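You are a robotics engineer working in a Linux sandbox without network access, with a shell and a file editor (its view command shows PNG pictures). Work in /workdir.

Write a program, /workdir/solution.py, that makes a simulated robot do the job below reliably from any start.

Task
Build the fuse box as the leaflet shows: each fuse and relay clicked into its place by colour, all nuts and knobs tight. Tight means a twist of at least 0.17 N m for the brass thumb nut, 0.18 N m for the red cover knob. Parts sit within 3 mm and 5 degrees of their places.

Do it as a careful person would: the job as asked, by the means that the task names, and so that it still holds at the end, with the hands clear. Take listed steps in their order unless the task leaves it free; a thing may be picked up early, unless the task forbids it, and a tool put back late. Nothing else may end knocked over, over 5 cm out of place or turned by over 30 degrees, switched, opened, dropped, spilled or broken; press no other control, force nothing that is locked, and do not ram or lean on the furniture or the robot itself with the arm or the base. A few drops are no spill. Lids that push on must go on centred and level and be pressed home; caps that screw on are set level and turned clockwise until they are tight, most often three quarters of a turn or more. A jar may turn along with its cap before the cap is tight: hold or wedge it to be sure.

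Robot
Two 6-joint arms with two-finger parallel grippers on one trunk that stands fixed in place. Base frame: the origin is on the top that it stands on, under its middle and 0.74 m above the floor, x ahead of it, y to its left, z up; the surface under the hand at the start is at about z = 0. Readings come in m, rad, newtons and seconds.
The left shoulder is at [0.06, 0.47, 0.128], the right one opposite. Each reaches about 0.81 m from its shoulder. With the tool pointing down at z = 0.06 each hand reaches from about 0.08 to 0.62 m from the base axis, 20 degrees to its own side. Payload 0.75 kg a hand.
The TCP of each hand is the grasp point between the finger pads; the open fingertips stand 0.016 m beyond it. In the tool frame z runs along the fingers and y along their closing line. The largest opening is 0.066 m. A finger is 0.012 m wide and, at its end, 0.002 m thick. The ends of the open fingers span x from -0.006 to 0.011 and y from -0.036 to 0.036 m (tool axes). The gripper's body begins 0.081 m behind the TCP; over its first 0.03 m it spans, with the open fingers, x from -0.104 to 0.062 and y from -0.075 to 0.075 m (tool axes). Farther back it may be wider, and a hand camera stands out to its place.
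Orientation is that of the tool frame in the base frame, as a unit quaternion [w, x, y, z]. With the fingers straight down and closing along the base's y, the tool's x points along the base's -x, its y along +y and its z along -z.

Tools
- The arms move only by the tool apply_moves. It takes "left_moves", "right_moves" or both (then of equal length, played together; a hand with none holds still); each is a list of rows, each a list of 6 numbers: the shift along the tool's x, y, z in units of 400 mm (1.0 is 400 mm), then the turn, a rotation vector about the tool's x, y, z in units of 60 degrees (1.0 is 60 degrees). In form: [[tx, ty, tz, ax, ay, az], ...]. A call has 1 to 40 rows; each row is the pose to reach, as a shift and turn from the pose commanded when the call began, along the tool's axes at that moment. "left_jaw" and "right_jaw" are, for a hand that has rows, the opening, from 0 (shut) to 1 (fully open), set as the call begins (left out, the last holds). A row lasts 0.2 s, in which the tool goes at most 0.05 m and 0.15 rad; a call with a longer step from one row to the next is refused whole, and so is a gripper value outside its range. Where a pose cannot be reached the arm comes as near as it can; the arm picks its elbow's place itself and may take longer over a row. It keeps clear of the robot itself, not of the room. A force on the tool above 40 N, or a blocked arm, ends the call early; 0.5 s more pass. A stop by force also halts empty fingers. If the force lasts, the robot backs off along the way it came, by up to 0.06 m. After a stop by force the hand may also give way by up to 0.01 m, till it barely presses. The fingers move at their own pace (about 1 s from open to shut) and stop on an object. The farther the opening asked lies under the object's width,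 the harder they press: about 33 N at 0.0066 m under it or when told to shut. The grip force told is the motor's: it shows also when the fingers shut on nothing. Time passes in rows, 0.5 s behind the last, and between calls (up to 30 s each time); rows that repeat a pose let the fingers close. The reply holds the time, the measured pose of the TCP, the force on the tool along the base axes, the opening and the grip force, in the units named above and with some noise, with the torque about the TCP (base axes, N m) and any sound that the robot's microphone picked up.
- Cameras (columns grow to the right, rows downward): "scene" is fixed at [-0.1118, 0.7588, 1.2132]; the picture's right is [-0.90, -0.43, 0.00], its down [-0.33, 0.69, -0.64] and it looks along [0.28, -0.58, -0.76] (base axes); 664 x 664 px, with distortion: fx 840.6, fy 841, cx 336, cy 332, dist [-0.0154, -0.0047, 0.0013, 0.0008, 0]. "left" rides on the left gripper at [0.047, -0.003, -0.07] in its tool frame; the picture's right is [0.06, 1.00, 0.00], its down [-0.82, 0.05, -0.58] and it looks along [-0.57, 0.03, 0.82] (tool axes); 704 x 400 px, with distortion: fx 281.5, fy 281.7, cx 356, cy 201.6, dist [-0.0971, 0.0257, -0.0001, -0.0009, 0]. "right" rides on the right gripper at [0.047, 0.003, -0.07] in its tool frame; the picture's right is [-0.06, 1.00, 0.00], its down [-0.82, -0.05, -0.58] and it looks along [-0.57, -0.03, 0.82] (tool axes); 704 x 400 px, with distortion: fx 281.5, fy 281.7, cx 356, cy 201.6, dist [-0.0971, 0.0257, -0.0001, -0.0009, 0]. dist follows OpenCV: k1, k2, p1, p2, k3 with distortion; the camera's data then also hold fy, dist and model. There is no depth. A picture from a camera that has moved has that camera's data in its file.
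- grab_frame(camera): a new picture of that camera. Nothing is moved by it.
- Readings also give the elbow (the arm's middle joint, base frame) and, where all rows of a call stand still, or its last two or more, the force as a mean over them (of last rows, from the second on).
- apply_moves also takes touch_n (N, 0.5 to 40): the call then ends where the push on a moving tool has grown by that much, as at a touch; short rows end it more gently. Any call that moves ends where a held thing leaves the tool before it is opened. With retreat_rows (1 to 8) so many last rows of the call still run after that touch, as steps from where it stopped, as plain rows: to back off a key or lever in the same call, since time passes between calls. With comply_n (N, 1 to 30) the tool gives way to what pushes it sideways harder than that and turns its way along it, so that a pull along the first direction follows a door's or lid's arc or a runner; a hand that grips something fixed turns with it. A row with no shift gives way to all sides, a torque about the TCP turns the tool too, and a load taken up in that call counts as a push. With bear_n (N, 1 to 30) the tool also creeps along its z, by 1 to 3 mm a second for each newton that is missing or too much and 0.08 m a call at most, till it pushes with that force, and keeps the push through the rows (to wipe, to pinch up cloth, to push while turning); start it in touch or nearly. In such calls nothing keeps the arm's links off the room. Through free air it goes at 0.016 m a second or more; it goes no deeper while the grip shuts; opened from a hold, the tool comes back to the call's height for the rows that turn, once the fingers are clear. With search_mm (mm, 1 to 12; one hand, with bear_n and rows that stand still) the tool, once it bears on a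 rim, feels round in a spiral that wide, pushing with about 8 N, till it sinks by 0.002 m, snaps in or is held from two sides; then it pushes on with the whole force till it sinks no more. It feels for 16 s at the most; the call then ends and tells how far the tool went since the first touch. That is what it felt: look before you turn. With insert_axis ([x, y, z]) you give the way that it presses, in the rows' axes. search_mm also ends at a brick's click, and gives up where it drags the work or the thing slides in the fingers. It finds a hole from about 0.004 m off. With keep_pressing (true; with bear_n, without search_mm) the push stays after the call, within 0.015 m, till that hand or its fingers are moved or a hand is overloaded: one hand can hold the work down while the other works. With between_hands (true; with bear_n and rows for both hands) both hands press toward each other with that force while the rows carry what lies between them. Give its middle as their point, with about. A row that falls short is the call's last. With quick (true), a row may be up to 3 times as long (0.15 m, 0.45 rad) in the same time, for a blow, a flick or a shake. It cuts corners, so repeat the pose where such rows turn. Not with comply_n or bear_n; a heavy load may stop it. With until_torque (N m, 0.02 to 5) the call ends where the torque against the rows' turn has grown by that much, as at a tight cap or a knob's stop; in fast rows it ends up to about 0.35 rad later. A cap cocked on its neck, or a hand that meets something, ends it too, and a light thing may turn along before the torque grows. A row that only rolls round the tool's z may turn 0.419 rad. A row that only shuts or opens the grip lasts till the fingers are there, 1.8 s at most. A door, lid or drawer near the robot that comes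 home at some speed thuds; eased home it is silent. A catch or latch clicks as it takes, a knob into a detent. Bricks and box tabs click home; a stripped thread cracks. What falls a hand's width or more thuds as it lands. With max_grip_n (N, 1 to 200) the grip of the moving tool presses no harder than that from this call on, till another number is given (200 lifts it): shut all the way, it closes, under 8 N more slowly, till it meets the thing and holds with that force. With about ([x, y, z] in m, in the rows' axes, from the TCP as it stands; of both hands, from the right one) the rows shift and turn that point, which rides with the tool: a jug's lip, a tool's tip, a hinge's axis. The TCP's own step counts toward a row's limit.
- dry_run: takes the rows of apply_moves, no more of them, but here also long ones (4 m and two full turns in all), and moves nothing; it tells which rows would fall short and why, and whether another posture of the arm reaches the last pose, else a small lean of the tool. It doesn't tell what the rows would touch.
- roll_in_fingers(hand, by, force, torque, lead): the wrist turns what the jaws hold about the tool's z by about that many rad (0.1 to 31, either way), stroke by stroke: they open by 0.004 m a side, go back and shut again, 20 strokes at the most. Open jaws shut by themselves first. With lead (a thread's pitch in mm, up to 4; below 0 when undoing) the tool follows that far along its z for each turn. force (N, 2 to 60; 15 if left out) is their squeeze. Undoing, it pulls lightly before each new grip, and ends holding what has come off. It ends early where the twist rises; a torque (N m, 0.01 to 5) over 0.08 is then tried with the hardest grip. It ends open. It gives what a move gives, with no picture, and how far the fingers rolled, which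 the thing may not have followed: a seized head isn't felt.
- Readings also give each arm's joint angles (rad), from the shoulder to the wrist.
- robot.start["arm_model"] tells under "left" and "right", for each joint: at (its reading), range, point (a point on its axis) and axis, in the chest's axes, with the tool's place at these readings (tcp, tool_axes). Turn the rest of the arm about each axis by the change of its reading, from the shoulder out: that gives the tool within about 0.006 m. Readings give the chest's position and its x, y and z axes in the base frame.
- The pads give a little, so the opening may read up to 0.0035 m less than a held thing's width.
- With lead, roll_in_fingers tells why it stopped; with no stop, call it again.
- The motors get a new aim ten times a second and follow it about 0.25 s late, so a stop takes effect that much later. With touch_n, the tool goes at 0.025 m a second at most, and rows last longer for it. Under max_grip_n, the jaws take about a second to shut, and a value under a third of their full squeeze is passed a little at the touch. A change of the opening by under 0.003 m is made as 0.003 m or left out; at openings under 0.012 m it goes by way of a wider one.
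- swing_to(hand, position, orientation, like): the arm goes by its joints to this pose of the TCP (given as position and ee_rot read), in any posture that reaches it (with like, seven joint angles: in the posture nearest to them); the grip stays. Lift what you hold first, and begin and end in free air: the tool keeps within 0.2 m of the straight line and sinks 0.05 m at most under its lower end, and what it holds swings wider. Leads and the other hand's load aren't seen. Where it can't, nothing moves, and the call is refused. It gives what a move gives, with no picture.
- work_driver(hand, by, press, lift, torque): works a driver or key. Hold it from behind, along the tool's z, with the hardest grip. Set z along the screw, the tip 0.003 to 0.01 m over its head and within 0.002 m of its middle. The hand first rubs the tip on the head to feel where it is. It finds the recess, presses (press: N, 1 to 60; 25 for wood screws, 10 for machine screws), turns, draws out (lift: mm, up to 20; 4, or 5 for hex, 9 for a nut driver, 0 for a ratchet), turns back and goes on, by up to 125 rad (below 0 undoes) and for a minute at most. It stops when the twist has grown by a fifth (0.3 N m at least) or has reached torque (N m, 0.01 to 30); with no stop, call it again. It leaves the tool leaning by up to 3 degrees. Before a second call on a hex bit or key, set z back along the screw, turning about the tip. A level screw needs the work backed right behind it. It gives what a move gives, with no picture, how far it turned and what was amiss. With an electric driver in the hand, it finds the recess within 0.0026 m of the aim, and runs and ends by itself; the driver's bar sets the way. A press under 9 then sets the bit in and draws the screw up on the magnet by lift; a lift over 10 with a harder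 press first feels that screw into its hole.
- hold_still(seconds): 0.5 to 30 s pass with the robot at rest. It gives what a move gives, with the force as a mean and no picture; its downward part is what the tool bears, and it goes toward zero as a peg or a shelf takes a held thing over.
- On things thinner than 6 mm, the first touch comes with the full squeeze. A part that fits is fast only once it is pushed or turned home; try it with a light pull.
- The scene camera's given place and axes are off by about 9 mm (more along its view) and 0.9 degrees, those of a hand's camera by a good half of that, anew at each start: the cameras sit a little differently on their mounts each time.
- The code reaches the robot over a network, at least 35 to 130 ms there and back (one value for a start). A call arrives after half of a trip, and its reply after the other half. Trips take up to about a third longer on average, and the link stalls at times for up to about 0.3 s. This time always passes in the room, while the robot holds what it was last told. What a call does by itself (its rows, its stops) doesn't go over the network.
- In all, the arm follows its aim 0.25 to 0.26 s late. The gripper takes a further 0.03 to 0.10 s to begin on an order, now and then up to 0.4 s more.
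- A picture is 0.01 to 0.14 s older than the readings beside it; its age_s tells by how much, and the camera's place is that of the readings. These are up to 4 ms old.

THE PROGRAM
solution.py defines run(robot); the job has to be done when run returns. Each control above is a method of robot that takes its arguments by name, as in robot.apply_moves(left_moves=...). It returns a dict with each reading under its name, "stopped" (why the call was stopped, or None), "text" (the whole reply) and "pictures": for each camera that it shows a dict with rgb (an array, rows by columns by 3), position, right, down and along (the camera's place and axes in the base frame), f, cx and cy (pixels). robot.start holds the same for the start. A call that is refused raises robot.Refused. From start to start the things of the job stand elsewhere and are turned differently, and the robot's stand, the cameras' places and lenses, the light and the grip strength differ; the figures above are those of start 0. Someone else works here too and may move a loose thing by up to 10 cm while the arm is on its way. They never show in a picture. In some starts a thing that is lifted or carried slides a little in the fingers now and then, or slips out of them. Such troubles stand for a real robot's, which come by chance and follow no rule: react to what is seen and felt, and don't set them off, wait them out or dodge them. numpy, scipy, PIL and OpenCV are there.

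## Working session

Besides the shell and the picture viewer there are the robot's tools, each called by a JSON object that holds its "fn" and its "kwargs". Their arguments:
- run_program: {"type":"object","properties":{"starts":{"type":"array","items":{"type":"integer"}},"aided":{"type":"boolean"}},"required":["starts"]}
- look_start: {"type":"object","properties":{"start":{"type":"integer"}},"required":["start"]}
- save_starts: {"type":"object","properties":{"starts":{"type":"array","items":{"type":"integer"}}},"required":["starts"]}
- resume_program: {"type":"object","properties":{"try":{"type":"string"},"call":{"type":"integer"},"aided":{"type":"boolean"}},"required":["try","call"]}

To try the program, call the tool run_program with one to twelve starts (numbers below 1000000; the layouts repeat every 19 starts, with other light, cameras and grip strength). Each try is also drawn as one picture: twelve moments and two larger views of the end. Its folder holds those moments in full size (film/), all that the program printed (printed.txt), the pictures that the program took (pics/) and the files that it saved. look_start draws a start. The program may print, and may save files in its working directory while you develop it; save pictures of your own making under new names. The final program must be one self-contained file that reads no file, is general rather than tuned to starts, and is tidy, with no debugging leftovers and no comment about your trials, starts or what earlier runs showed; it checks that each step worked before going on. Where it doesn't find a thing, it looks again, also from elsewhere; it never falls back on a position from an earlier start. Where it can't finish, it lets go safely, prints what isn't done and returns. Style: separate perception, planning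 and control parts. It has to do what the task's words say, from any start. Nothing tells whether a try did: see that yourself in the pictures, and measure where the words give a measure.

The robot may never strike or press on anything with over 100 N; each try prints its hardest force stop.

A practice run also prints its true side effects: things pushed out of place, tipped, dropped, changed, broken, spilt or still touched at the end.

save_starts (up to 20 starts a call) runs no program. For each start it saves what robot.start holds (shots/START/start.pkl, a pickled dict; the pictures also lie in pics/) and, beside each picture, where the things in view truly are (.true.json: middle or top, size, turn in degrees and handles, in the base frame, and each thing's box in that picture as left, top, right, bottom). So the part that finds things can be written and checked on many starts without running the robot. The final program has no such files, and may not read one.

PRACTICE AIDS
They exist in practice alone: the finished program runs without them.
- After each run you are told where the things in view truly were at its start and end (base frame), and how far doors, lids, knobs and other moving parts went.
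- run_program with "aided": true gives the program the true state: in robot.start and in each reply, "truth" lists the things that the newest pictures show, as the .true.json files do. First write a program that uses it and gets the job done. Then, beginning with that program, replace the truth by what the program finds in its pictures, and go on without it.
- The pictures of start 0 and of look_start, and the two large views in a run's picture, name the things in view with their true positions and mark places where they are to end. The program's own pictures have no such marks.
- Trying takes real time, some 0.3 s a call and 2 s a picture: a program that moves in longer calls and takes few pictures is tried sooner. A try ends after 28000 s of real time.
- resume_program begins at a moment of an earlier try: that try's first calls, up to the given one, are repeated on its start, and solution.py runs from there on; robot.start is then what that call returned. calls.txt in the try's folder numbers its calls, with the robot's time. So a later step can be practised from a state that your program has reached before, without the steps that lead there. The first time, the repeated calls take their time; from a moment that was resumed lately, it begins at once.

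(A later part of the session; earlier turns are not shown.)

```bash
cd /workdir; cat src/a_geometry.py src/b_kit.py
```

```text
"""Builds the fuse box: main fuse, washers, nuts, relays, blade fuses, cover and knobs.

The file has these parts: geometry, the kit's dimensions, perception, the arm's model,
control, planning and the job. Poses are 4 x 4 matrices; lengths are in metres.
"""
from contextlib import suppress
from dataclasses import dataclass, field, replace
from functools import partial
from itertools import product
from typing import Callable

import cv2
import numpy as np
from scipy.ndimage import gaussian_filter1d, maximum_filter1d
from scipy.optimize import least_squares, linear_sum_assignment
from scipy.spatial.transform import Rotation

# ======================================================================================
# Geometry
# ======================================================================================

MM = 0.001
DEG = np.pi / 180
X, Y, Z = np.eye(3)


def frame(position=(0, 0, 0), axes=None):
    pose = np.eye(4)
    pose[:3, 3] = position
    if axes is not None:
        pose[:3, :3] = axes
    return pose


def twist(vector):
    """The pose with this shift and rotation vector."""
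    return frame(vector[:3], cv2.Rodrigues(np.array(vector[3:], float))[0])


def untwist(pose):
    return np.r_[pose[:3, 3], Rotation.from_matrix(pose[:3, :3]).as_rotvec()]


def shift(x=0.0, y=0.0, z=0.0):
    return frame((x, y, z))


def turn(axis, angle):
    return twist(np.r_[0, 0, 0, axis * angle])


def level(x, y, z=0.0, yaw=0.0):
    return shift(x, y, z) @ turn(Z, yaw)


def inverse(pose):
    return frame(-pose[:3, :3].T @ pose[:3, 3], pose[:3, :3].T)


def carry(pose, points):
    return np.asarray(points) @ pose[:3, :3].T + pose[:3, 3]


def origin(pose):
    return pose[:3, 3]


def yaw_of(pose):
    return np.arctan2(pose[1, 0] - pose[0, 1], pose[0, 0] + pose[1, 1])


def tilt_of(pose):
    return np.arccos(min(1.0, abs(pose[2, 2])))


def levelled(pose, z=None):
    return level(pose[0, 3], pose[1, 3], pose[2, 3] if z is None else z, yaw_of(pose))


def gap(start, goal):
    """Shift and rotation vector from one pose to another, along the base's axes."""
    rotation = Rotation.from_matrix(goal[:3, :3] @ start[:3, :3].T)
    return np.r_[origin(goal) - origin(start), rotation.as_rotvec()]


def between(start, goal, share):
    step = twist(gap(start, goal) * share)
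    return frame(origin(start) + origin(step), step[:3, :3] @ start[:3, :3])


def apart(first, second):
    """Distance of two poses as seen from above."""
    return float(np.hypot(*(origin(first) - origin(second))[:2]))


def unit(vectors):
    return vectors / (np.linalg.norm(vectors, axis=-1, keepdims=True) + 1e-12)


def wrapped(angle, period=2 * np.pi):
    return (angle + period / 2) % period - period / 2


def hand_pose(position, heading=0.0, lean=0.0):
    """Fingers down, camera facing along the heading; leaning makes it face further down."""
    return level(*position, heading) @ turn(Y, np.pi + lean)


def heading_of(hand):
    return np.arctan2(-hand[0, 1], hand[1, 1])


def alike(pose, yaw):
    """Of a thing's two poses half a turn apart, the one that is nearer to this yaw."""
    return pose @ turn(Z, np.pi * (abs(wrapped(yaw_of(pose) - yaw)) > np.pi / 2))


def spokes(count):
    angles = np.arange(count) * 2 * np.pi / count
    return np.column_stack([np.cos(angles), np.sin(angles), np.zeros(count)])


@dataclass
class Solid:
    """A box or a cylinder that stands on its frame."""
    pose: np.ndarray
    size: np.ndarray
    round: bool = False

    def moved(self, pose):
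        return Solid(pose @ self.pose, self.size, self.round)

    def from_middle(self, points):
        return carry(inverse(self.pose), points) - self.size * Z / 2

    def distance(self, points):
        local = abs(self.from_middle(points))
        if self.round:
            local[:, 0], local[:, 1] = np.hypot(local[:, 0], local[:, 1]), 0
        beyond = local - self.size / 2
        return np.linalg.norm(np.maximum(beyond, 0), axis=1) + np.minimum(beyond.max(1), 0)

    def hides(self, points, eye):
        start = self.from_middle(points)
        way = self.from_middle(eye) - start + 1e-9
        enter, leave = np.sort([(side * self.size / 2 - start) / way for side in (-1, 1)], 0)
        return np.maximum(enter.max(1), 0.01) < np.minimum(leave.min(1), 1)

    def points(self):
        if self.round:
            local = np.vstack([spokes(12) * self.size / 2 + Z * z for z in (0, self.size[2])])
        else:
            steps = [np.linspace(-side / 2, side / 2, int(side / 0.015) + 2) for side in self.size]
            local = np.array(list(product(*steps))) + self.size * Z / 2
        return carry(self.pose, local)


def clearance(points, solids):
    return min(float(solid.distance(points).min()) for solid in solids)


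# ======================================================================================
# The kit, the leaflet and the gripper
# ======================================================================================


def mm(*lengths):
    return np.array(lengths) * MM


@dataclass(eq=False)
class Kind:
    """A sort of part. Its frame lies in the middle of its body's underside; y is the gripped way."""
    name: str
    shape: str
    size: np.ndarray  # of the body
    grip_depth: float  # of the fingertips under the top
    hue: tuple = None  # and how far it strays, in degrees; None for white and grey
    bore: float = 0.0
    pitch: float = 0.0  # of the thread

    @property
    def height(self):
        return self.size[2]

    @property
    def round(self):
        return self.shape in ("nut", "washer")


FUSES = {colour: Kind(colour + " fuse", "block", mm(9, 29, 22), 11 * MM, hue)
         for colour, hue in (("red", (0, 11)), ("orange", (26, 11)),
                             ("yellow", (53, 12)), ("green", (136, 25)))}
RELAYS = {colour: Kind(colour + " relay", "block", mm(22, 28, 26), 13 * MM, hue)
          for colour, hue in (("blue", (222, 8)), ("grey", None), ("white", None))}
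MAIN_FUSE = Kind("main fuse", "strap", mm(24, 19, 16), 12 * MM, (277, 22), 9.2 * MM)
WASHER = Kind("washer", "washer", mm(19, 19, 2.4), 2.4 * MM, None, 9 * MM)
NUT = Kind("brass nut", "nut", mm(22, 22, 14), 6 * MM, (48, 13), 8.3 * MM, 1.25 * MM)
KNOB = Kind("red knob", "nut", mm(25, 25, 14), 9 * MM, (0, 13), 6.3 * MM, 1.0 * MM)
COVER = Kind("cover", "cover", mm(60, 14, 53), 11 * MM)  # as long and wide as its handle

BLADES = 11 * MM  # stand out under a fuse or relay
STRAP_SIZE, STRAP_FOOT = mm(70, 17, 1.6), 5 * MM  # the main fuse's copper strap
LID_SIZE, HANDLE_SIZE, GASKET_SIZE = mm(248, 116, 35), mm(60, 14, 18), mm(245.5, 113.3, 2)

# The box's frame lies on the table under its middle: x towards the studs, y towards the cable.
BOX_SIZE = mm(248, 116, 30)
BOX_TOP = BOX_SIZE[2]
FUSE_SOCKETS = [mm(-77 + 15 * index, -24.4) for index in range(8)]
RELAY_SOCKETS = [mm(-72.5 + 32 * index, 25.6) for index in range(4)]
FUSE_MARK, RELAY_MARK = mm(11.22, 31.25), mm(24.25, 30.25)
STUDS, STUD_SIZE = [mm(71, -25.4), mm(71, 25.4)], mm(8, 8, 55)
POSTS, POST_SIZE, PILLAR_SIZE = [mm(-110, 0), mm(110, 0)], mm(6, 6, 79), mm(10, 10, 62)

# The rack and the tray lie with their x to the robot's right.
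RACK_SIZE = mm(250, 139.5, 16)
FUSE_SLOTS = [mm(-98 + 28 * index, -35, 16) for index in range(8)]
RELAY_SLOTS = [mm(-87 + 58 * index, 35, 16) for index in range(4)]
TRAY_SIZE = mm(259.5, 84, 6)
PEGS = [mm(45, -22, 15), mm(45, 22, 15)]  # their shoulders carry the washers
PEG_SIZE = mm(12, 12, 20)

FIXTURES = {
    "box": [Solid(shift(), BOX_SIZE), Solid(shift(*mm(-20, 92)), mm(46, 68, 34)),
            *(Solid(shift(*stud), STUD_SIZE, True) for stud in STUDS),
            *(Solid(shift(*post), size, True) for post in POSTS for size in (POST_SIZE, PILLAR_SIZE))],
    "rack": [Solid(shift(), RACK_SIZE)],
    "tray": [Solid(shift(), TRAY_SIZE), *(Solid(shift(*peg[:2]), PEG_SIZE, True) for peg in PEGS)]}
TRUNK = [Solid(shift(), mm(110, 110, 80), True), Solid(shift(), mm(60, 60, 900), True)]

# A finger's outline in the tool's frame; y counts from its pad.
FINGER_BACK = mm([17.45, 21.45, -29], [8.43, 1.97, 16])
FINGER_END = mm([8.14, -0.09, 16], [-1.28, -0.14, 16])
FINGER_FRONT = mm([-1.28, -0.14, 16], [-23.68, 6.13, -45])
FINGERTIP = mm(3, 0, 16)
ROLL_TIP = mm(0.7, 0, 16)  # nuts are held there, next to the axis that the wrist rolls about
WIDEST = 66 * MM


def solids_of(kind, pose):
    if kind is COVER:
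        return [Solid(pose, LID_SIZE), Solid(pose @ shift(z=LID_SIZE[2]), HANDLE_SIZE)]
    solids = [Solid(pose, kind.size, kind.round)]
    if kind is MAIN_FUSE:
        solids.append(Solid(pose @ shift(z=STRAP_FOOT), STRAP_SIZE))
    if kind.shape == "block":
        solids.append(Solid(pose @ shift(z=-BLADES), np.r_[kind.size[:2] - 7 * MM, BLADES]))
    return solids


def points_of(kind, pose):
    return np.vstack([solid.points() for solid in solids_of(kind, pose)])


def gripper_points(opening):
    """Points on the gripper's outside, in the tool's frame."""
    fingers = [(x, side * (opening / MM / 2 + y), 16 - rise)
               for rise in (0, 6, 14, 24, 36, 50, 70) for side in (-1, 1)
               for x in np.linspace(-5 - 0.3 * rise, 10 + 0.17 * rise, 3 + rise // 14)
               for y in (0, 2 + 0.43 * rise)]
    rail = product((-35, 0, 35), np.linspace(-75, 75, 8), [-81])
    housing = [(x, y, z) for x, z in ((-60, -95), (-82, -95), (-104, -95), (-122, -125))
               for y in (-25, 0, 25)]
    camera = product((38, 50, 64), (-15, 0, 15), [-60])
    return mm(*fingers, *rail, *housing, *camera)


@dataclass(eq=False)
class Step:
    """One part's way into the box, in the box's frame."""
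    kind: Kind
    number: int
    seat: np.ndarray
    entry: float  # the height over the seat at which the part meets its slots, stud or post
    facings: tuple  # the hand's possible headings in degrees, best first

    def __str__(self):
        return f"part {self.number} ({self.kind.name})"


def leaflet():
    """The steps in the leaflet's order; relays and fuses go along the box's x."""
    relays = [RELAYS[colour] for colour in ("grey", "blue", "blue", "white")]
    fuses = [FUSES[colour] for colour in
             ("red", "yellow", "green", "orange", "yellow", "red", "orange", "green")]
    rows = [(MAIN_FUSE, np.mean(STUDS, 0), 32.6, 17.4, (90, -90)),
            *((WASHER, stud, 39.2, 15.8, (90, -90)) for stud in STUDS),
            *((NUT, stud, 41.6, 13.4, (180, 90)) for stud in STUDS),
            *((kind, socket, 24.5, 11, (180,))
              for kind, socket in zip(relays + fuses, RELAY_SOCKETS + FUSE_SOCKETS)),
            (COVER, (0, 0), 30, 17, (0, 180)),
            (KNOB, POSTS[0], 65, 14, (0, 45, 80)),
            (KNOB, POSTS[1], 65, 14, (180, 135, 100))]
    return [Step(kind, number, np.r_[place, height * MM], entry * MM, facings)
            for number, (kind, place, height, entry, facings) in enumerate(rows, 1)]


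STEPS = leaflet()
```

```bash
cd /workdir; cat src/e_arm.py src/f_control.py
```

```text
# ======================================================================================
# The arm's model
# ======================================================================================


class Chain:
    """An arm's kinematics, and how its true pose departs from what the motors read."""

    ERROR_SPREAD = np.r_[[0.05] * 6, [0.02] * 4, 0.3 * MM, 0.15 * MM, 0.4 * MM, [0.004] * 3]
    STIFFNESS = np.array([100, 300, 350, 60, 100, 10])  # N m / rad

    def __init__(self, description, chest):
        self.used = [index for index, axis in enumerate(description["axis"]) if np.any(axis)]
        self.rest = np.array(description["at"])[self.used]
        self.limits = np.array(description["range"])[self.used]
        self.pivots = carry(chest, np.array(description["point"])[self.used])
        self.axes = unit(np.array(description["axis"])[self.used] @ chest[:3, :3].T)
        tool_axes = Rotation.from_matrix(np.transpose(description["tool_axes"])).as_matrix()
        self.tool = chest @ frame(description["tcp"], tool_axes)
        self.shoulder = self.pivots[1]
        self.errors = np.zeros(len(self.ERROR_SPREAD))  # joint zeros, flex, tool

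    def forward(self, joints):
        """The tool's pose as it would be read, and its Jacobian."""
        pose, axes, pivots = np.eye(4), [], []
        for axis, pivot, angle in zip(self.axes, self.pivots, joints - self.rest):
            axes.append(pose[:3, :3] @ axis)
            pivots.append(pose[:3, :3] @ pivot + pose[:3, 3])
            rotation = cv2.Rodrigues(axis * angle)[0]
            pose = pose @ frame(pivot - rotation @ pivot, rotation)
        pose = pose @ self.tool
        return pose, np.hstack([np.cross(axes, origin(pose) - pivots), axes]).T

    def truly(self, joints, errors=None):
        """The tool's true pose, and its Jacobian."""
        errors = self.errors if errors is None else errors
        levers = self.forward(joints)[1][2]
        pose, jacobian = self.forward(joints + errors[:6] + np.r_[0, errors[6:10], 0] * levers)
        return pose @ twist(errors[10:]), jacobian

    def refined(self, joints, read_pose):
        """The coarse joint readings, sharpened by the reading of the tool's pose."""
        pose, jacobian = self.forward(joints)
        weights = np.repeat([5.0, 0.8], 3)
        rows = np.vstack([jacobian * weights[:, None], np.eye(6)])
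        misses = np.r_[gap(pose, read_pose) * weights, np.zeros(6)]
        return joints + np.linalg.lstsq(rows, misses, rcond=None)[0]

    def bearing(self, position):
        return np.arctan2(position[1] - self.shoulder[1], position[0] - self.shoulder[0])

    def wound_heading(self, hand):
        """The hand's heading, counted without passing the wrist's end stop."""
        bearing = self.bearing(origin(hand))
        return bearing + wrapped(heading_of(hand) - bearing)

    def swivel(self, start, goal):
        return self.wound_heading(goal) - self.wound_heading(start)

    def between(self, start, goal, share):
        """A pose on the straight way, turning the way round that the wrist can."""
        swivel = self.swivel(start, goal)
        pose = between(start, frame(origin(goal), (turn(Z, -swivel) @ goal)[:3, :3]), share)
        return frame(origin(pose), (turn(Z, swivel * share) @ pose)[:3, :3])

    def solve(self, goal, joints=None):
        """Joint readings that put the tool truly at the goal, or None."""
        if joints is None:
            bearing, sense = self.bearing(origin(goal)), self.axes[0, 2]
            joints = [sense * bearing, 0.1, 1.6, 0, 1.4, sense * (bearing - self.wound_heading(goal))]
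        joints = np.array(joints, float)
        for _ in range(30):
            pose, jacobian = self.truly(joints)
            miss = gap(pose, goal)
            if abs(miss).max() < 2e-5:
                return joints
            step = np.linalg.solve(jacobian.T @ jacobian + 1e-6 * np.eye(6), jacobian.T @ miss)
            joints += step * min(1, 0.4 / abs(step).max())
        return None

    def ease(self, goal):
        """How far the joints stay from their ends and the elbow from straight; < 0 out of reach."""
        joints = self.solve(goal)
        if joints is None:
            return -1.0
        room = np.minimum(joints - self.limits[:, 0], self.limits[:, 1] - joints)
        return float((room - [0.1, 0.1, 0.35, 0.1, 0.05, 0.1]).min())

    def lag(self, joints):
        """By how much each joint sags under the arm's weight, and trails from friction."""
        levers = -self.forward(joints)[1][2]
        upper, fore, hand = levers[1] - levers[2], levers[2] - levers[4], levers[4]
        sag = [0, 47 * upper + 36 * fore + 8 * hand - 1, 29 * fore + 7 * hand,
               51 * levers[3], 25 * hand, 0]
        friction = [2.5, 6 + 32 * max(upper, 0), 5.5, 3, 3.5, 2.6]
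        return np.array(sag) / 1000, np.array(friction) / 1000

    def strain(self, joints, force):
        """How far beyond their readings the joints must aim for the tool to exert a force."""
        return self.forward(joints)[1][:3].T @ force / self.STIFFNESS


@dataclass
class Sighting:
    """A level thing on the table, as a hand's camera saw it."""
    chain: Chain
    joints: np.ndarray
    thing: str
    in_tool: np.ndarray
    covariance: np.ndarray


def calibrate(sightings):
    """Sets the chains' errors so that all sightings agree; gives the things' poses."""
    chains = list(dict.fromkeys(sighting.chain for sighting in sightings))
    rough = {s.thing: s.chain.truly(s.joints)[0] @ s.in_tool for s in sightings}
    whiteners = [np.linalg.inv(np.linalg.cholesky(s.covariance)) for s in sightings]

    def unpack(values):
        errors, places = np.split(values, [len(chains) * len(Chain.ERROR_SPREAD)])
        return (dict(zip(chains, errors.reshape(len(chains), -1))),
                {thing: level(x, y, 0, yaw) for thing, (x, y, yaw) in zip(rough, places.reshape(-1, 3))})

    def misses(values):
        errors, poses = unpack(values)
        rows = [error / Chain.ERROR_SPREAD for error in errors.values()]
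        for s, whitener in zip(sightings, whiteners):
            seen = s.chain.truly(s.joints, errors[s.chain])[0] @ s.in_tool
            rows.append(whitener @ untwist(inverse(seen) @ poses[s.thing]))
        return np.concatenate(rows)

    start = np.concatenate([chain.errors for chain in chains]
                           + [[*origin(pose)[:2], yaw_of(pose)] for pose in rough.values()])
    result = least_squares(misses, start, x_scale="jac", max_nfev=4)
    result = least_squares(misses, result.x, x_scale="jac", loss="soft_l1", f_scale=2, max_nfev=4)
    errors, poses = unpack(result.x)
    for chain, error in errors.items():
        chain.errors = error
    calibrate.last = result.fun  #DEV
    return poses


# ======================================================================================
# Control
# ======================================================================================

ROW_UNITS = np.repeat([0.4, 60 * DEG], 3)
ROW_LIMITS = 0.049, 0.147
ROW_TIME = 0.2
ROWS_PER_CALL = 40


class Setback(Exception):
    """A step did not go as planned."""


def reading_of(reply, side):
    w, x, y, z = reply[side + "_ee_rot"]
    return frame(reply[side + "_position"], Rotation.from_quat([x, y, z, w]).as_matrix())


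def steps_for(start, goal, length, angle):
    difference = gap(start, goal)
    return max(np.linalg.norm(difference[:3]) / length, np.linalg.norm(difference[3:]) / angle)


class Arm:
    """Moves one arm in true coordinates and takes pictures with its camera."""

    def __init__(self, robot, side):
        start = robot.start
        chest = frame(start["chest position"], np.transpose(start["chest axes"]))
        self.robot, self.side = robot, side
        self.chain = Chain(start["arm_model"][side], chest)
        self.clicks = 0
        self.read(start)
        self.commanded, self.out_of_step = self.reading, False
        self.mount = inverse(self.reading) @ View(start["pictures"][side]).pose

    def read(self, reply):
        self.reply = reply  #DEV
        self.reading = reading_of(reply, self.side)
        angles = np.array(reply[self.side + "_joint angles"])[self.chain.used]
        self.joints = self.chain.refined(angles, self.reading)
        self.opening = reply[self.side + "_width"]
        self.stopped = reply.get("stopped")
        self.clicks += any(sound in str(reply.get("heard")) for sound in ("snap", "click"))

    @property
    def pose(self):
        return self.chain.truly(self.joints)[0]

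    def look(self):
        view = View(self.robot.grab_frame(camera=self.side)["pictures"][self.side])
        view.joints, view.opening = self.joints, self.opening
        self.orient(view)
        keep(self, view)  #DEV
        return view

    def orient(self, view):
        """Sets a picture's pose by the present calibration."""
        view.hand = self.chain.truly(view.joints)[0]
        view.pose = view.hand @ self.mount
        hide_fingers(view)

    def swing(self, joints):
        """Goes to these joint readings through free air; the commanded pose is known after it."""
        aim = self.chain.forward(joints - self.chain.lag(joints)[0])[0]
        x, y, z, w = Rotation.from_matrix(aim[:3, :3]).as_quat().tolist()
        posture = np.zeros(7)
        posture[self.chain.used] = joints
        self.read(self.robot.swing_to(hand=self.side, position=origin(aim).tolist(),
                                      orientation=[w, x, y, z], like=posture.tolist()))
        self.commanded, self.out_of_step = aim, False

    def play(self, rows, opening=None, **options):
        """One call with shifts and turns from the commanded pose."""
        options[self.side + "_moves"] = (np.array(rows) / ROW_UNITS).tolist()
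        if opening is not None:
            options[self.side + "_jaw"] = float(np.clip(opening / WIDEST, 0, 1))
        self.read(self.robot.apply_moves(**options))
        self.commanded = self.reading if self.stopped else self.commanded @ twist(rows[-1])
        self.out_of_step |= bool(self.stopped)

    def send(self, aims, opening=None):
        rows = [self.commanded]
        for aim in aims:
            start, count = rows[-1], int(steps_for(rows[-1], aim, *ROW_LIMITS)) + 1
            rows += [between(start, aim, (index + 1) / count) for index in range(count)]
        for first in range(1, len(rows), ROWS_PER_CALL):
            self.play([untwist(inverse(self.commanded) @ row)
                       for row in rows[first:first + ROWS_PER_CALL]], opening)
            if self.stopped:
                raise Setback(self.stopped)

    def track(self, goals, speed):
        """Joint readings along straight lines through the goals, easing off at the end."""
        poses = [self.pose]
        for goal in goals:
            start = poses[-1]
            count = int(max(steps_for(start, goal, speed * ROW_TIME, 0.13),
                            abs(self.chain.swivel(start, goal)) / 0.13)) + 1
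            poses += [self.chain.between(start, goal, (index + 1) / count) for index in range(count)]
        poses[-1:] = [between(poses[-2], poses[-1], share) for share in (0.6, 0.9, 1)]
        path = [self.joints]
        for pose in poses[1:]:
            path.append(self.chain.solve(pose, path[-1]))
            if path[-1] is None:
                raise Setback("it is out of the arm's reach")
        return path

    def move(self, *goals, speed=0.18, opening=None, push=0.0):
        """Follows straight lines, aiming ahead of sag and friction; ends pushing down so hard."""
        path, aims, sense = self.track(goals, speed), [], np.zeros(6)
        for index, joints in enumerate(path[1:]):
            sag, friction = self.chain.lag(joints)
            sense = np.clip(sense + (joints - path[index]) / 0.0008, -1, 1)
            aims.append(joints - sag + friction * sense)
        if push:
            strain = self.chain.strain(joints, -push * Z)
            strain += friction * np.clip(strain / 0.002, -1, 1)
            aims += [joints - sag + strain * share for share in (0.5, 0.7, 0.85, 1, 1)]
        else:
            aims += [aims[-1], aims[-1], joints - sag]
        self.send([self.chain.forward(aim)[0] for aim in aims], opening)
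        moved(self, path, sense, goals[-1], push)  #DEV

    def nudge(self, change):
        """Turns some joints a little while friction holds the others."""
        sag, friction = self.chain.lag(self.joints)
        before = self.joints  #DEV
        rest = self.joints + change - sag
        aims = [rest + friction * np.sign(change)] * 3 + [rest]
        self.send([self.chain.forward(aim)[0] for aim in aims])
        nudged(self, before, change)  #DEV

    def slopes(self, point):
        """How a point that rides with the tool moves with each joint."""
        pose, jacobian = self.chain.truly(self.joints)
        return jacobian[:3] + np.cross(jacobian[3:].T, pose[:3, :3] @ point).T

    def settle(self, goal, point, within):
        """Brings a point that rides with the tool exactly to where it is at the goal."""
        if steps_for(self.pose, goal, 5 * MM, 1.3 * DEG) > 1:
            self.move(goal, speed=0.05)
        used, allowed = [0, 1, 4], np.array([within, 0.8 * MM, within])
        for _ in range(8):
            slopes = self.slopes(point)[:, used]
            wanted = np.linalg.solve(slopes, carry(goal, point) - carry(self.pose, point))
            change = np.zeros(6)
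            change[used] = wanted * (abs(wanted) * np.linalg.norm(slopes, axis=0) > allowed)
            if not change.any():
                break
            self.nudge(change)
        note('    settled', _, (carry(self.pose, point) - carry(goal, point)) * 1000)  #DEV

    def dip(self, goal, point, below, within):
        """Lowers a riding point exactly through its place at the goal, by the shoulder alone."""
        slope = self.slopes(point)[:, 1]
        self.settle(frame(slope / slope[2] * 2.5 * MM) @ goal, point, within)
        sink = carry(goal, point)[2] - below - carry(self.pose, point)[2]
        self.nudge(np.eye(6)[1] * sink / slope[2])

    def roll(self, angle, speed, **options):
        """Turns the wrist alone; gives how far it went."""
        count, before = min(int(abs(angle) / speed / ROW_TIME) + 1, ROWS_PER_CALL), self.joints[5]
        self.play([np.eye(6)[5] * angle * (index + 1) / count for index in range(count)], **options)
        return self.joints[5] - before

    def open_to(self, opening):
        self.send([self.commanded] * 2, opening)

    def holds(self, kind):
        return abs(self.opening + MM - kind.size[1]) < 3.5 * MM
```

```bash
cd /workdir; cat src/g_planning.py src/g_zhands.py
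```

```text
# ======================================================================================
# Planning
# ======================================================================================


@dataclass(eq=False)
class Part:
    kind: Kind
    pose: np.ndarray  # where it last lay
    seat: np.ndarray = None  # its pose in the box's frame, once it is there
    astray: bool = False  # it has to be searched for


@dataclass
class Bench:
    """What is known of the work place."""
    fixtures: dict = field(default_factory=dict)
    parts: list = field(default_factory=list)

    @property
    def box(self):
        return self.fixtures["box"]

    def pose_of(self, part):
        return part.pose if part.seat is None else self.box @ part.seat

    def loose(self, kind):
        return [part for part in self.parts if part.kind is kind and part.seat is None]

    def floor_at(self, point):
        """The height of the table or of the fixture under a point."""
        bodies = [FIXTURES[name][0].moved(levelled(pose, 0)) for name, pose in self.fixtures.items()]
        return max((body.size[2] for body in bodies if body.distance([np.r_[point[:2], MM]]) < 0),
                   default=0.0)

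    def solids(self, without=None):
        fixed = [solid.moved(pose) for name, pose in self.fixtures.items() for solid in FIXTURES[name]]
        return TRUNK + fixed + [solid for part in self.parts if part is not without
                                for solid in solids_of(part.kind, self.pose_of(part))]


def reaches(arm, hand, ease=0.0):
    clear = clearance(carry(hand, gripper_points(WIDEST)), TRUNK) > 10 * MM
    return clear and arm.chain.ease(hand) > ease


def route(arm, goal, load, solids, margin=10 * MM):
    """Waypoints up, across and down that keep the points riding with the tool clear."""
    count = int(steps_for(arm.pose, goal, 0.015, 0.1)) + 1
    shares = np.linspace(0, 1, 4 * (count // 4) + 5)
    straight = [arm.chain.between(arm.pose, goal, share) for share in shares]
    for bulge in np.arange(0, 0.11, 0.015):
        passed = [shift(x=bulge * min(1, 4 * share, 4 - 4 * share)) @ pose
                  for share, pose in zip(shares, straight)]
        sweep = np.vstack([carry(pose, load) - pose[2, 3] * Z for pose in passed])
        if clearance(sweep + 0.3 * Z, TRUNK) > margin:
            break
    low = [solid for solid in solids if solid.size[2] < 0.2]
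    height = max(min(arm.pose[2, 3], goal[2, 3]), margin - sweep[:, 2].min())
    sweep = sweep[sweep[:, 2] + height < 0.12]
    while len(sweep) and height < 0.2 and clearance(sweep + height * Z, low) < margin:
        height += 8 * MM
    corners = passed[::len(passed) // 4] if bulge else [passed[0], goal]
    return [shift(z=max(0, height - pose[2, 3])) @ pose for pose in corners] + [goal]


def viewpoint(arm, point, heading, distance, lean=0.0):
    """A pose within reach from which the camera sees the point between the fingertips."""
    sight = origin(arm.mount) + unit(FINGERTIP - origin(arm.mount)) * distance
    outwards = wrapped(arm.chain.bearing(point) - heading)
    for share, raised in ((0, 0), (0, 10), (0, 20), (0.25, 0), (0.5, 20), (1, 20), (1, 35), (1, 50)):
        hand = hand_pose((0, 0, 0), heading + share * outwards, lean - raised * DEG)
        hand = frame(point - carry(hand, sight)) @ hand
        if reaches(arm, hand):
            return hand
    raise Setback("it is too far away to be seen")


def tip_for(kind):
    return ROLL_TIP if kind.shape == "nut" else FINGERTIP


def grip_on(kind, pose, heading, lean=0.0):
    """The hand's pose with its fingertips on a part."""
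    hand = hand_pose((0, 0, 0), heading, lean)
    tips = carry(pose, (kind.height - kind.grip_depth) * Z)
    return frame(tips - carry(hand, tip_for(kind))) @ hand


def grips_on(arm, kind, pose, heading, lean, ease=0.0):
    """The grips from which the arm can lift a part; only a round one may change its heading much."""
    if kind.round and tilt_of(pose) > 15 * DEG:
        headings = np.arctan2(pose[1, 2], pose[0, 2]) + np.array([0, np.pi])
    elif kind.round:
        headings = heading + np.arange(0, 360, 15) * DEG
    else:
        headings = [yaw_of(alike(pose, heading))]
    lift = shift(z=POST_SIZE[2] + 15 * MM - pose[2, 3])
    grips = (grip_on(kind, pose, way, lean) for way in headings)
    return (grip for grip in grips if reaches(arm, grip, ease) and reaches(arm, lift @ grip))


def can_take(arm, part, heading, lean=0.0):
    return next(grips_on(arm, part.kind, part.pose, heading, lean, 0.05), None) is not None


def roomiest_grip(arm, part, heading, lean, solids):
    """The grip on a part that leaves the fingers most room, and the opening to come with."""
    choices = []
    for grip, play in product(grips_on(arm, part.kind, part.pose, heading, lean), mm(10, 7, 4.5)):
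        opening = part.kind.size[1] + play
        points = carry(shift(z=2 * MM) @ grip, gripper_points(opening))
        room = min(clearance(points, solids), 2 * MM) + play / 5
        choices.append((room / MM - 0.3 * abs(wrapped(heading_of(grip) - heading)), grip, opening))
    if not choices:
        raise Setback(f"the {part.kind.name} is out of reach")
    return max(choices, key=lambda choice: choice[0])[1:]


@dataclass
class Way:
    """Which arm mounts a part, how it leans, and the part's pose in the box's frame."""
    arm: Arm
    lean: float
    seat: np.ndarray


def best_way(arms, step, part, box):
    """The way with least lean and stretch, and without a change of hands if it can be."""
    choices = []
    leans = [0] if step.kind.round else -np.arange(0, 41, 4) * DEG
    can_be_passed = step.kind.shape not in ("block", "cover")
    for arm, (rank, facing) in product(arms, enumerate(step.facings)):
        seat = level(*step.seat, facing * DEG)
        heading, mounted = yaw_of(box @ seat), Part(step.kind, box @ seat)
        stretch = np.linalg.norm(origin(mounted.pose) - arm.chain.shoulder)
        wound = abs(wrapped(heading - arm.chain.bearing(origin(mounted.pose))))
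        for lean in leans:
            grip = grip_on(step.kind, mounted.pose, heading, lean)
            if reaches(arm, grip, 0.05) and can_take(arm, mounted, heading, lean):
                direct = can_take(arm, part, heading, lean)
                if direct or can_be_passed:
                    cost = 10 * (stretch - lean) + 0.2 * rank + (wound > 2.4) + (not direct)
                    choices.append((cost, Way(arm, lean, seat)))
                    break
    if not choices:
        raise Setback("neither arm reaches both the part and its place")
    return min(choices, key=lambda choice: choice[0])[1]


def meeting_place(arms, solids):
    """The freest spot on the table that both arms reach."""
    spots = np.array(list(product(np.arange(0.1, 0.4, 0.01), np.arange(-0.11, 0.115, 0.01), [0.003])))
    room = np.min([solid.distance(spots) - min(solid.size[2], 0.1) * 0.7 for solid in solids], 0)
    stretch = np.max([np.linalg.norm((spots - arm.chain.shoulder)[:, :2], axis=1) for arm in arms], 0)
    for spot in spots[np.argsort(0.3 * stretch - np.minimum(room, 0.05))] * [1, 1, 0]:
        if all(can_take(arm, Part(MAIN_FUSE, frame(spot + 8 * MM * unit(spot - arm.chain.shoulder))), 0.0)
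               for arm in arms):
            return spot
    raise Setback("the arms have no place in common")


def stroke_range(arm):
    """Between which angles the wrist can roll from where it is, clear of the trunk."""
    points, ends = gripper_points(WIDEST), []
    for sense, limit in zip((-1, 1), arm.chain.limits[5]):
        by = 0.0
        while sense * (limit - arm.joints[5] - by) > 0.2 and clearance(
                carry(arm.pose @ turn(Z, by + 0.1 * sense), points), TRUNK) > 10 * MM:
            by += 0.1 * sense
        ends.append(by)
    return ends


# ======================================================================================
# The job: handling
# ======================================================================================


def pinched(kind, in_tool):
    """The pose in the tool's frame that a part takes between the shut fingers."""
    pitch = np.arctan2(in_tool[0, 2], in_tool[2, 2])
    return frame(origin(in_tool) * [1, 0, 1]) @ turn(Y, pitch)


class Hands:
    """The two arms, of which one at a time works in the middle, and the part that it holds."""

    def __init__(self, robot, bench):
        self.arms = self.left, self.right = Arm(robot, "left"), Arm(robot, "right")
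        self.bench, self.working = bench, None
        self.part = self.hold = None  # the held part and its pose in the tool's frame

    def home(self, arm):
        return hand_pose(arm.chain.shoulder * [1, 0.94, 0] + [0.31, 0, 0.2], 0, 0.35)

    def begin(self):
        for arm in sorted(self.arms, key=lambda arm: abs(arm.reading[1, 3])):
            arm.swing(arm.chain.solve(shift(z=0.03) @ self.home(arm)))

    def park(self):
        if self.working:
            self.travel(self.working, self.home(self.working))
            self.working = None

    def travel(self, arm, goal, opening=WIDEST):
        """Takes a hand to the goal above everything on the way; an empty one opens so far."""
        if self.working is not arm:
            self.park()
        self.working = arm
        if self.part:
            opening = None
            load = np.vstack([gripper_points(arm.opening), points_of(self.part.kind, self.hold)])
        else:
            load = gripper_points(max(opening, arm.opening))
        arm.move(*route(arm, goal, load, self.bench.solids(self.part)), opening=opening)

    @property
    def held_pose(self):
        return self.working.pose @ self.hold

    def hand_for(self, pose):
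        """The hand's pose that puts the held part there."""
        return pose @ inverse(self.hold)

    def grasp(self, arm, part, grip, opening):
        kind = part.kind
        self.travel(arm, shift(z=kind.grip_depth + 12 * MM) @ grip, opening)
        arm.dip(grip, tip_for(kind), MM if kind is WASHER else 0, within=0.8 * MM)
        arm.open_to(0)
        note('  grasp', kind.name, 'tips', (carry(arm.pose, tip_for(kind)) - carry(grip, tip_for(kind))) * 1000, 'w', arm.opening, arm.reply[arm.side + '_grip_force'])  #DEV
        if not arm.holds(kind):
            arm.open_to(opening)
            raise Setback(f"the fingers missed the {kind.name}")
        self.part, self.hold = part, pinched(kind, inverse(arm.pose) @ part.pose)
        arm.move(shift(z=18 * MM) @ arm.pose, speed=0.04)

    def set_down(self, pose):
        """Lays the held part on the surface under this pose."""
        arm, part = self.working, self.part
        hand = self.hand_for(pose)
        if part.kind is not COVER:
            hand = frame(origin(pose), hand_pose((0, 0, 0), yaw_of(pose))[:3, :3])
        lowest = min(points_of(part.kind, hand @ self.hold)[:, 2].min(), carry(hand, FINGERTIP)[2])
        hand = shift(z=pose[2, 3] - lowest) @ hand
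        self.travel(arm, shift(z=15 * MM) @ hand)
        arm.move(hand, speed=0.04)
        self.let_go()
        part.pose = levelled(part.pose, pose[2, 3])

    def let_go(self, seat=None, play=8 * MM):
        part, self.part = self.part, None
        part.pose, part.seat = self.held_pose, seat
        self.working.open_to(part.kind.size[1] + play)

    def withdraw(self):
        """Lifts the hand straight up over everything."""
        arm = self.working
        rise = max(POST_SIZE[2] + 8 * MM - carry(arm.pose, FINGERTIP)[2], 0)
        arm.move(shift(z=rise + 5 * MM) @ arm.pose, speed=0.1)
        if arm.out_of_step:
            arm.swing(arm.joints)

    def notice_loss(self):
        if self.part and not self.working.holds(self.part.kind):
            self.part.pose, self.part.astray = levelled(self.held_pose, 0), True
            self.part = None
```

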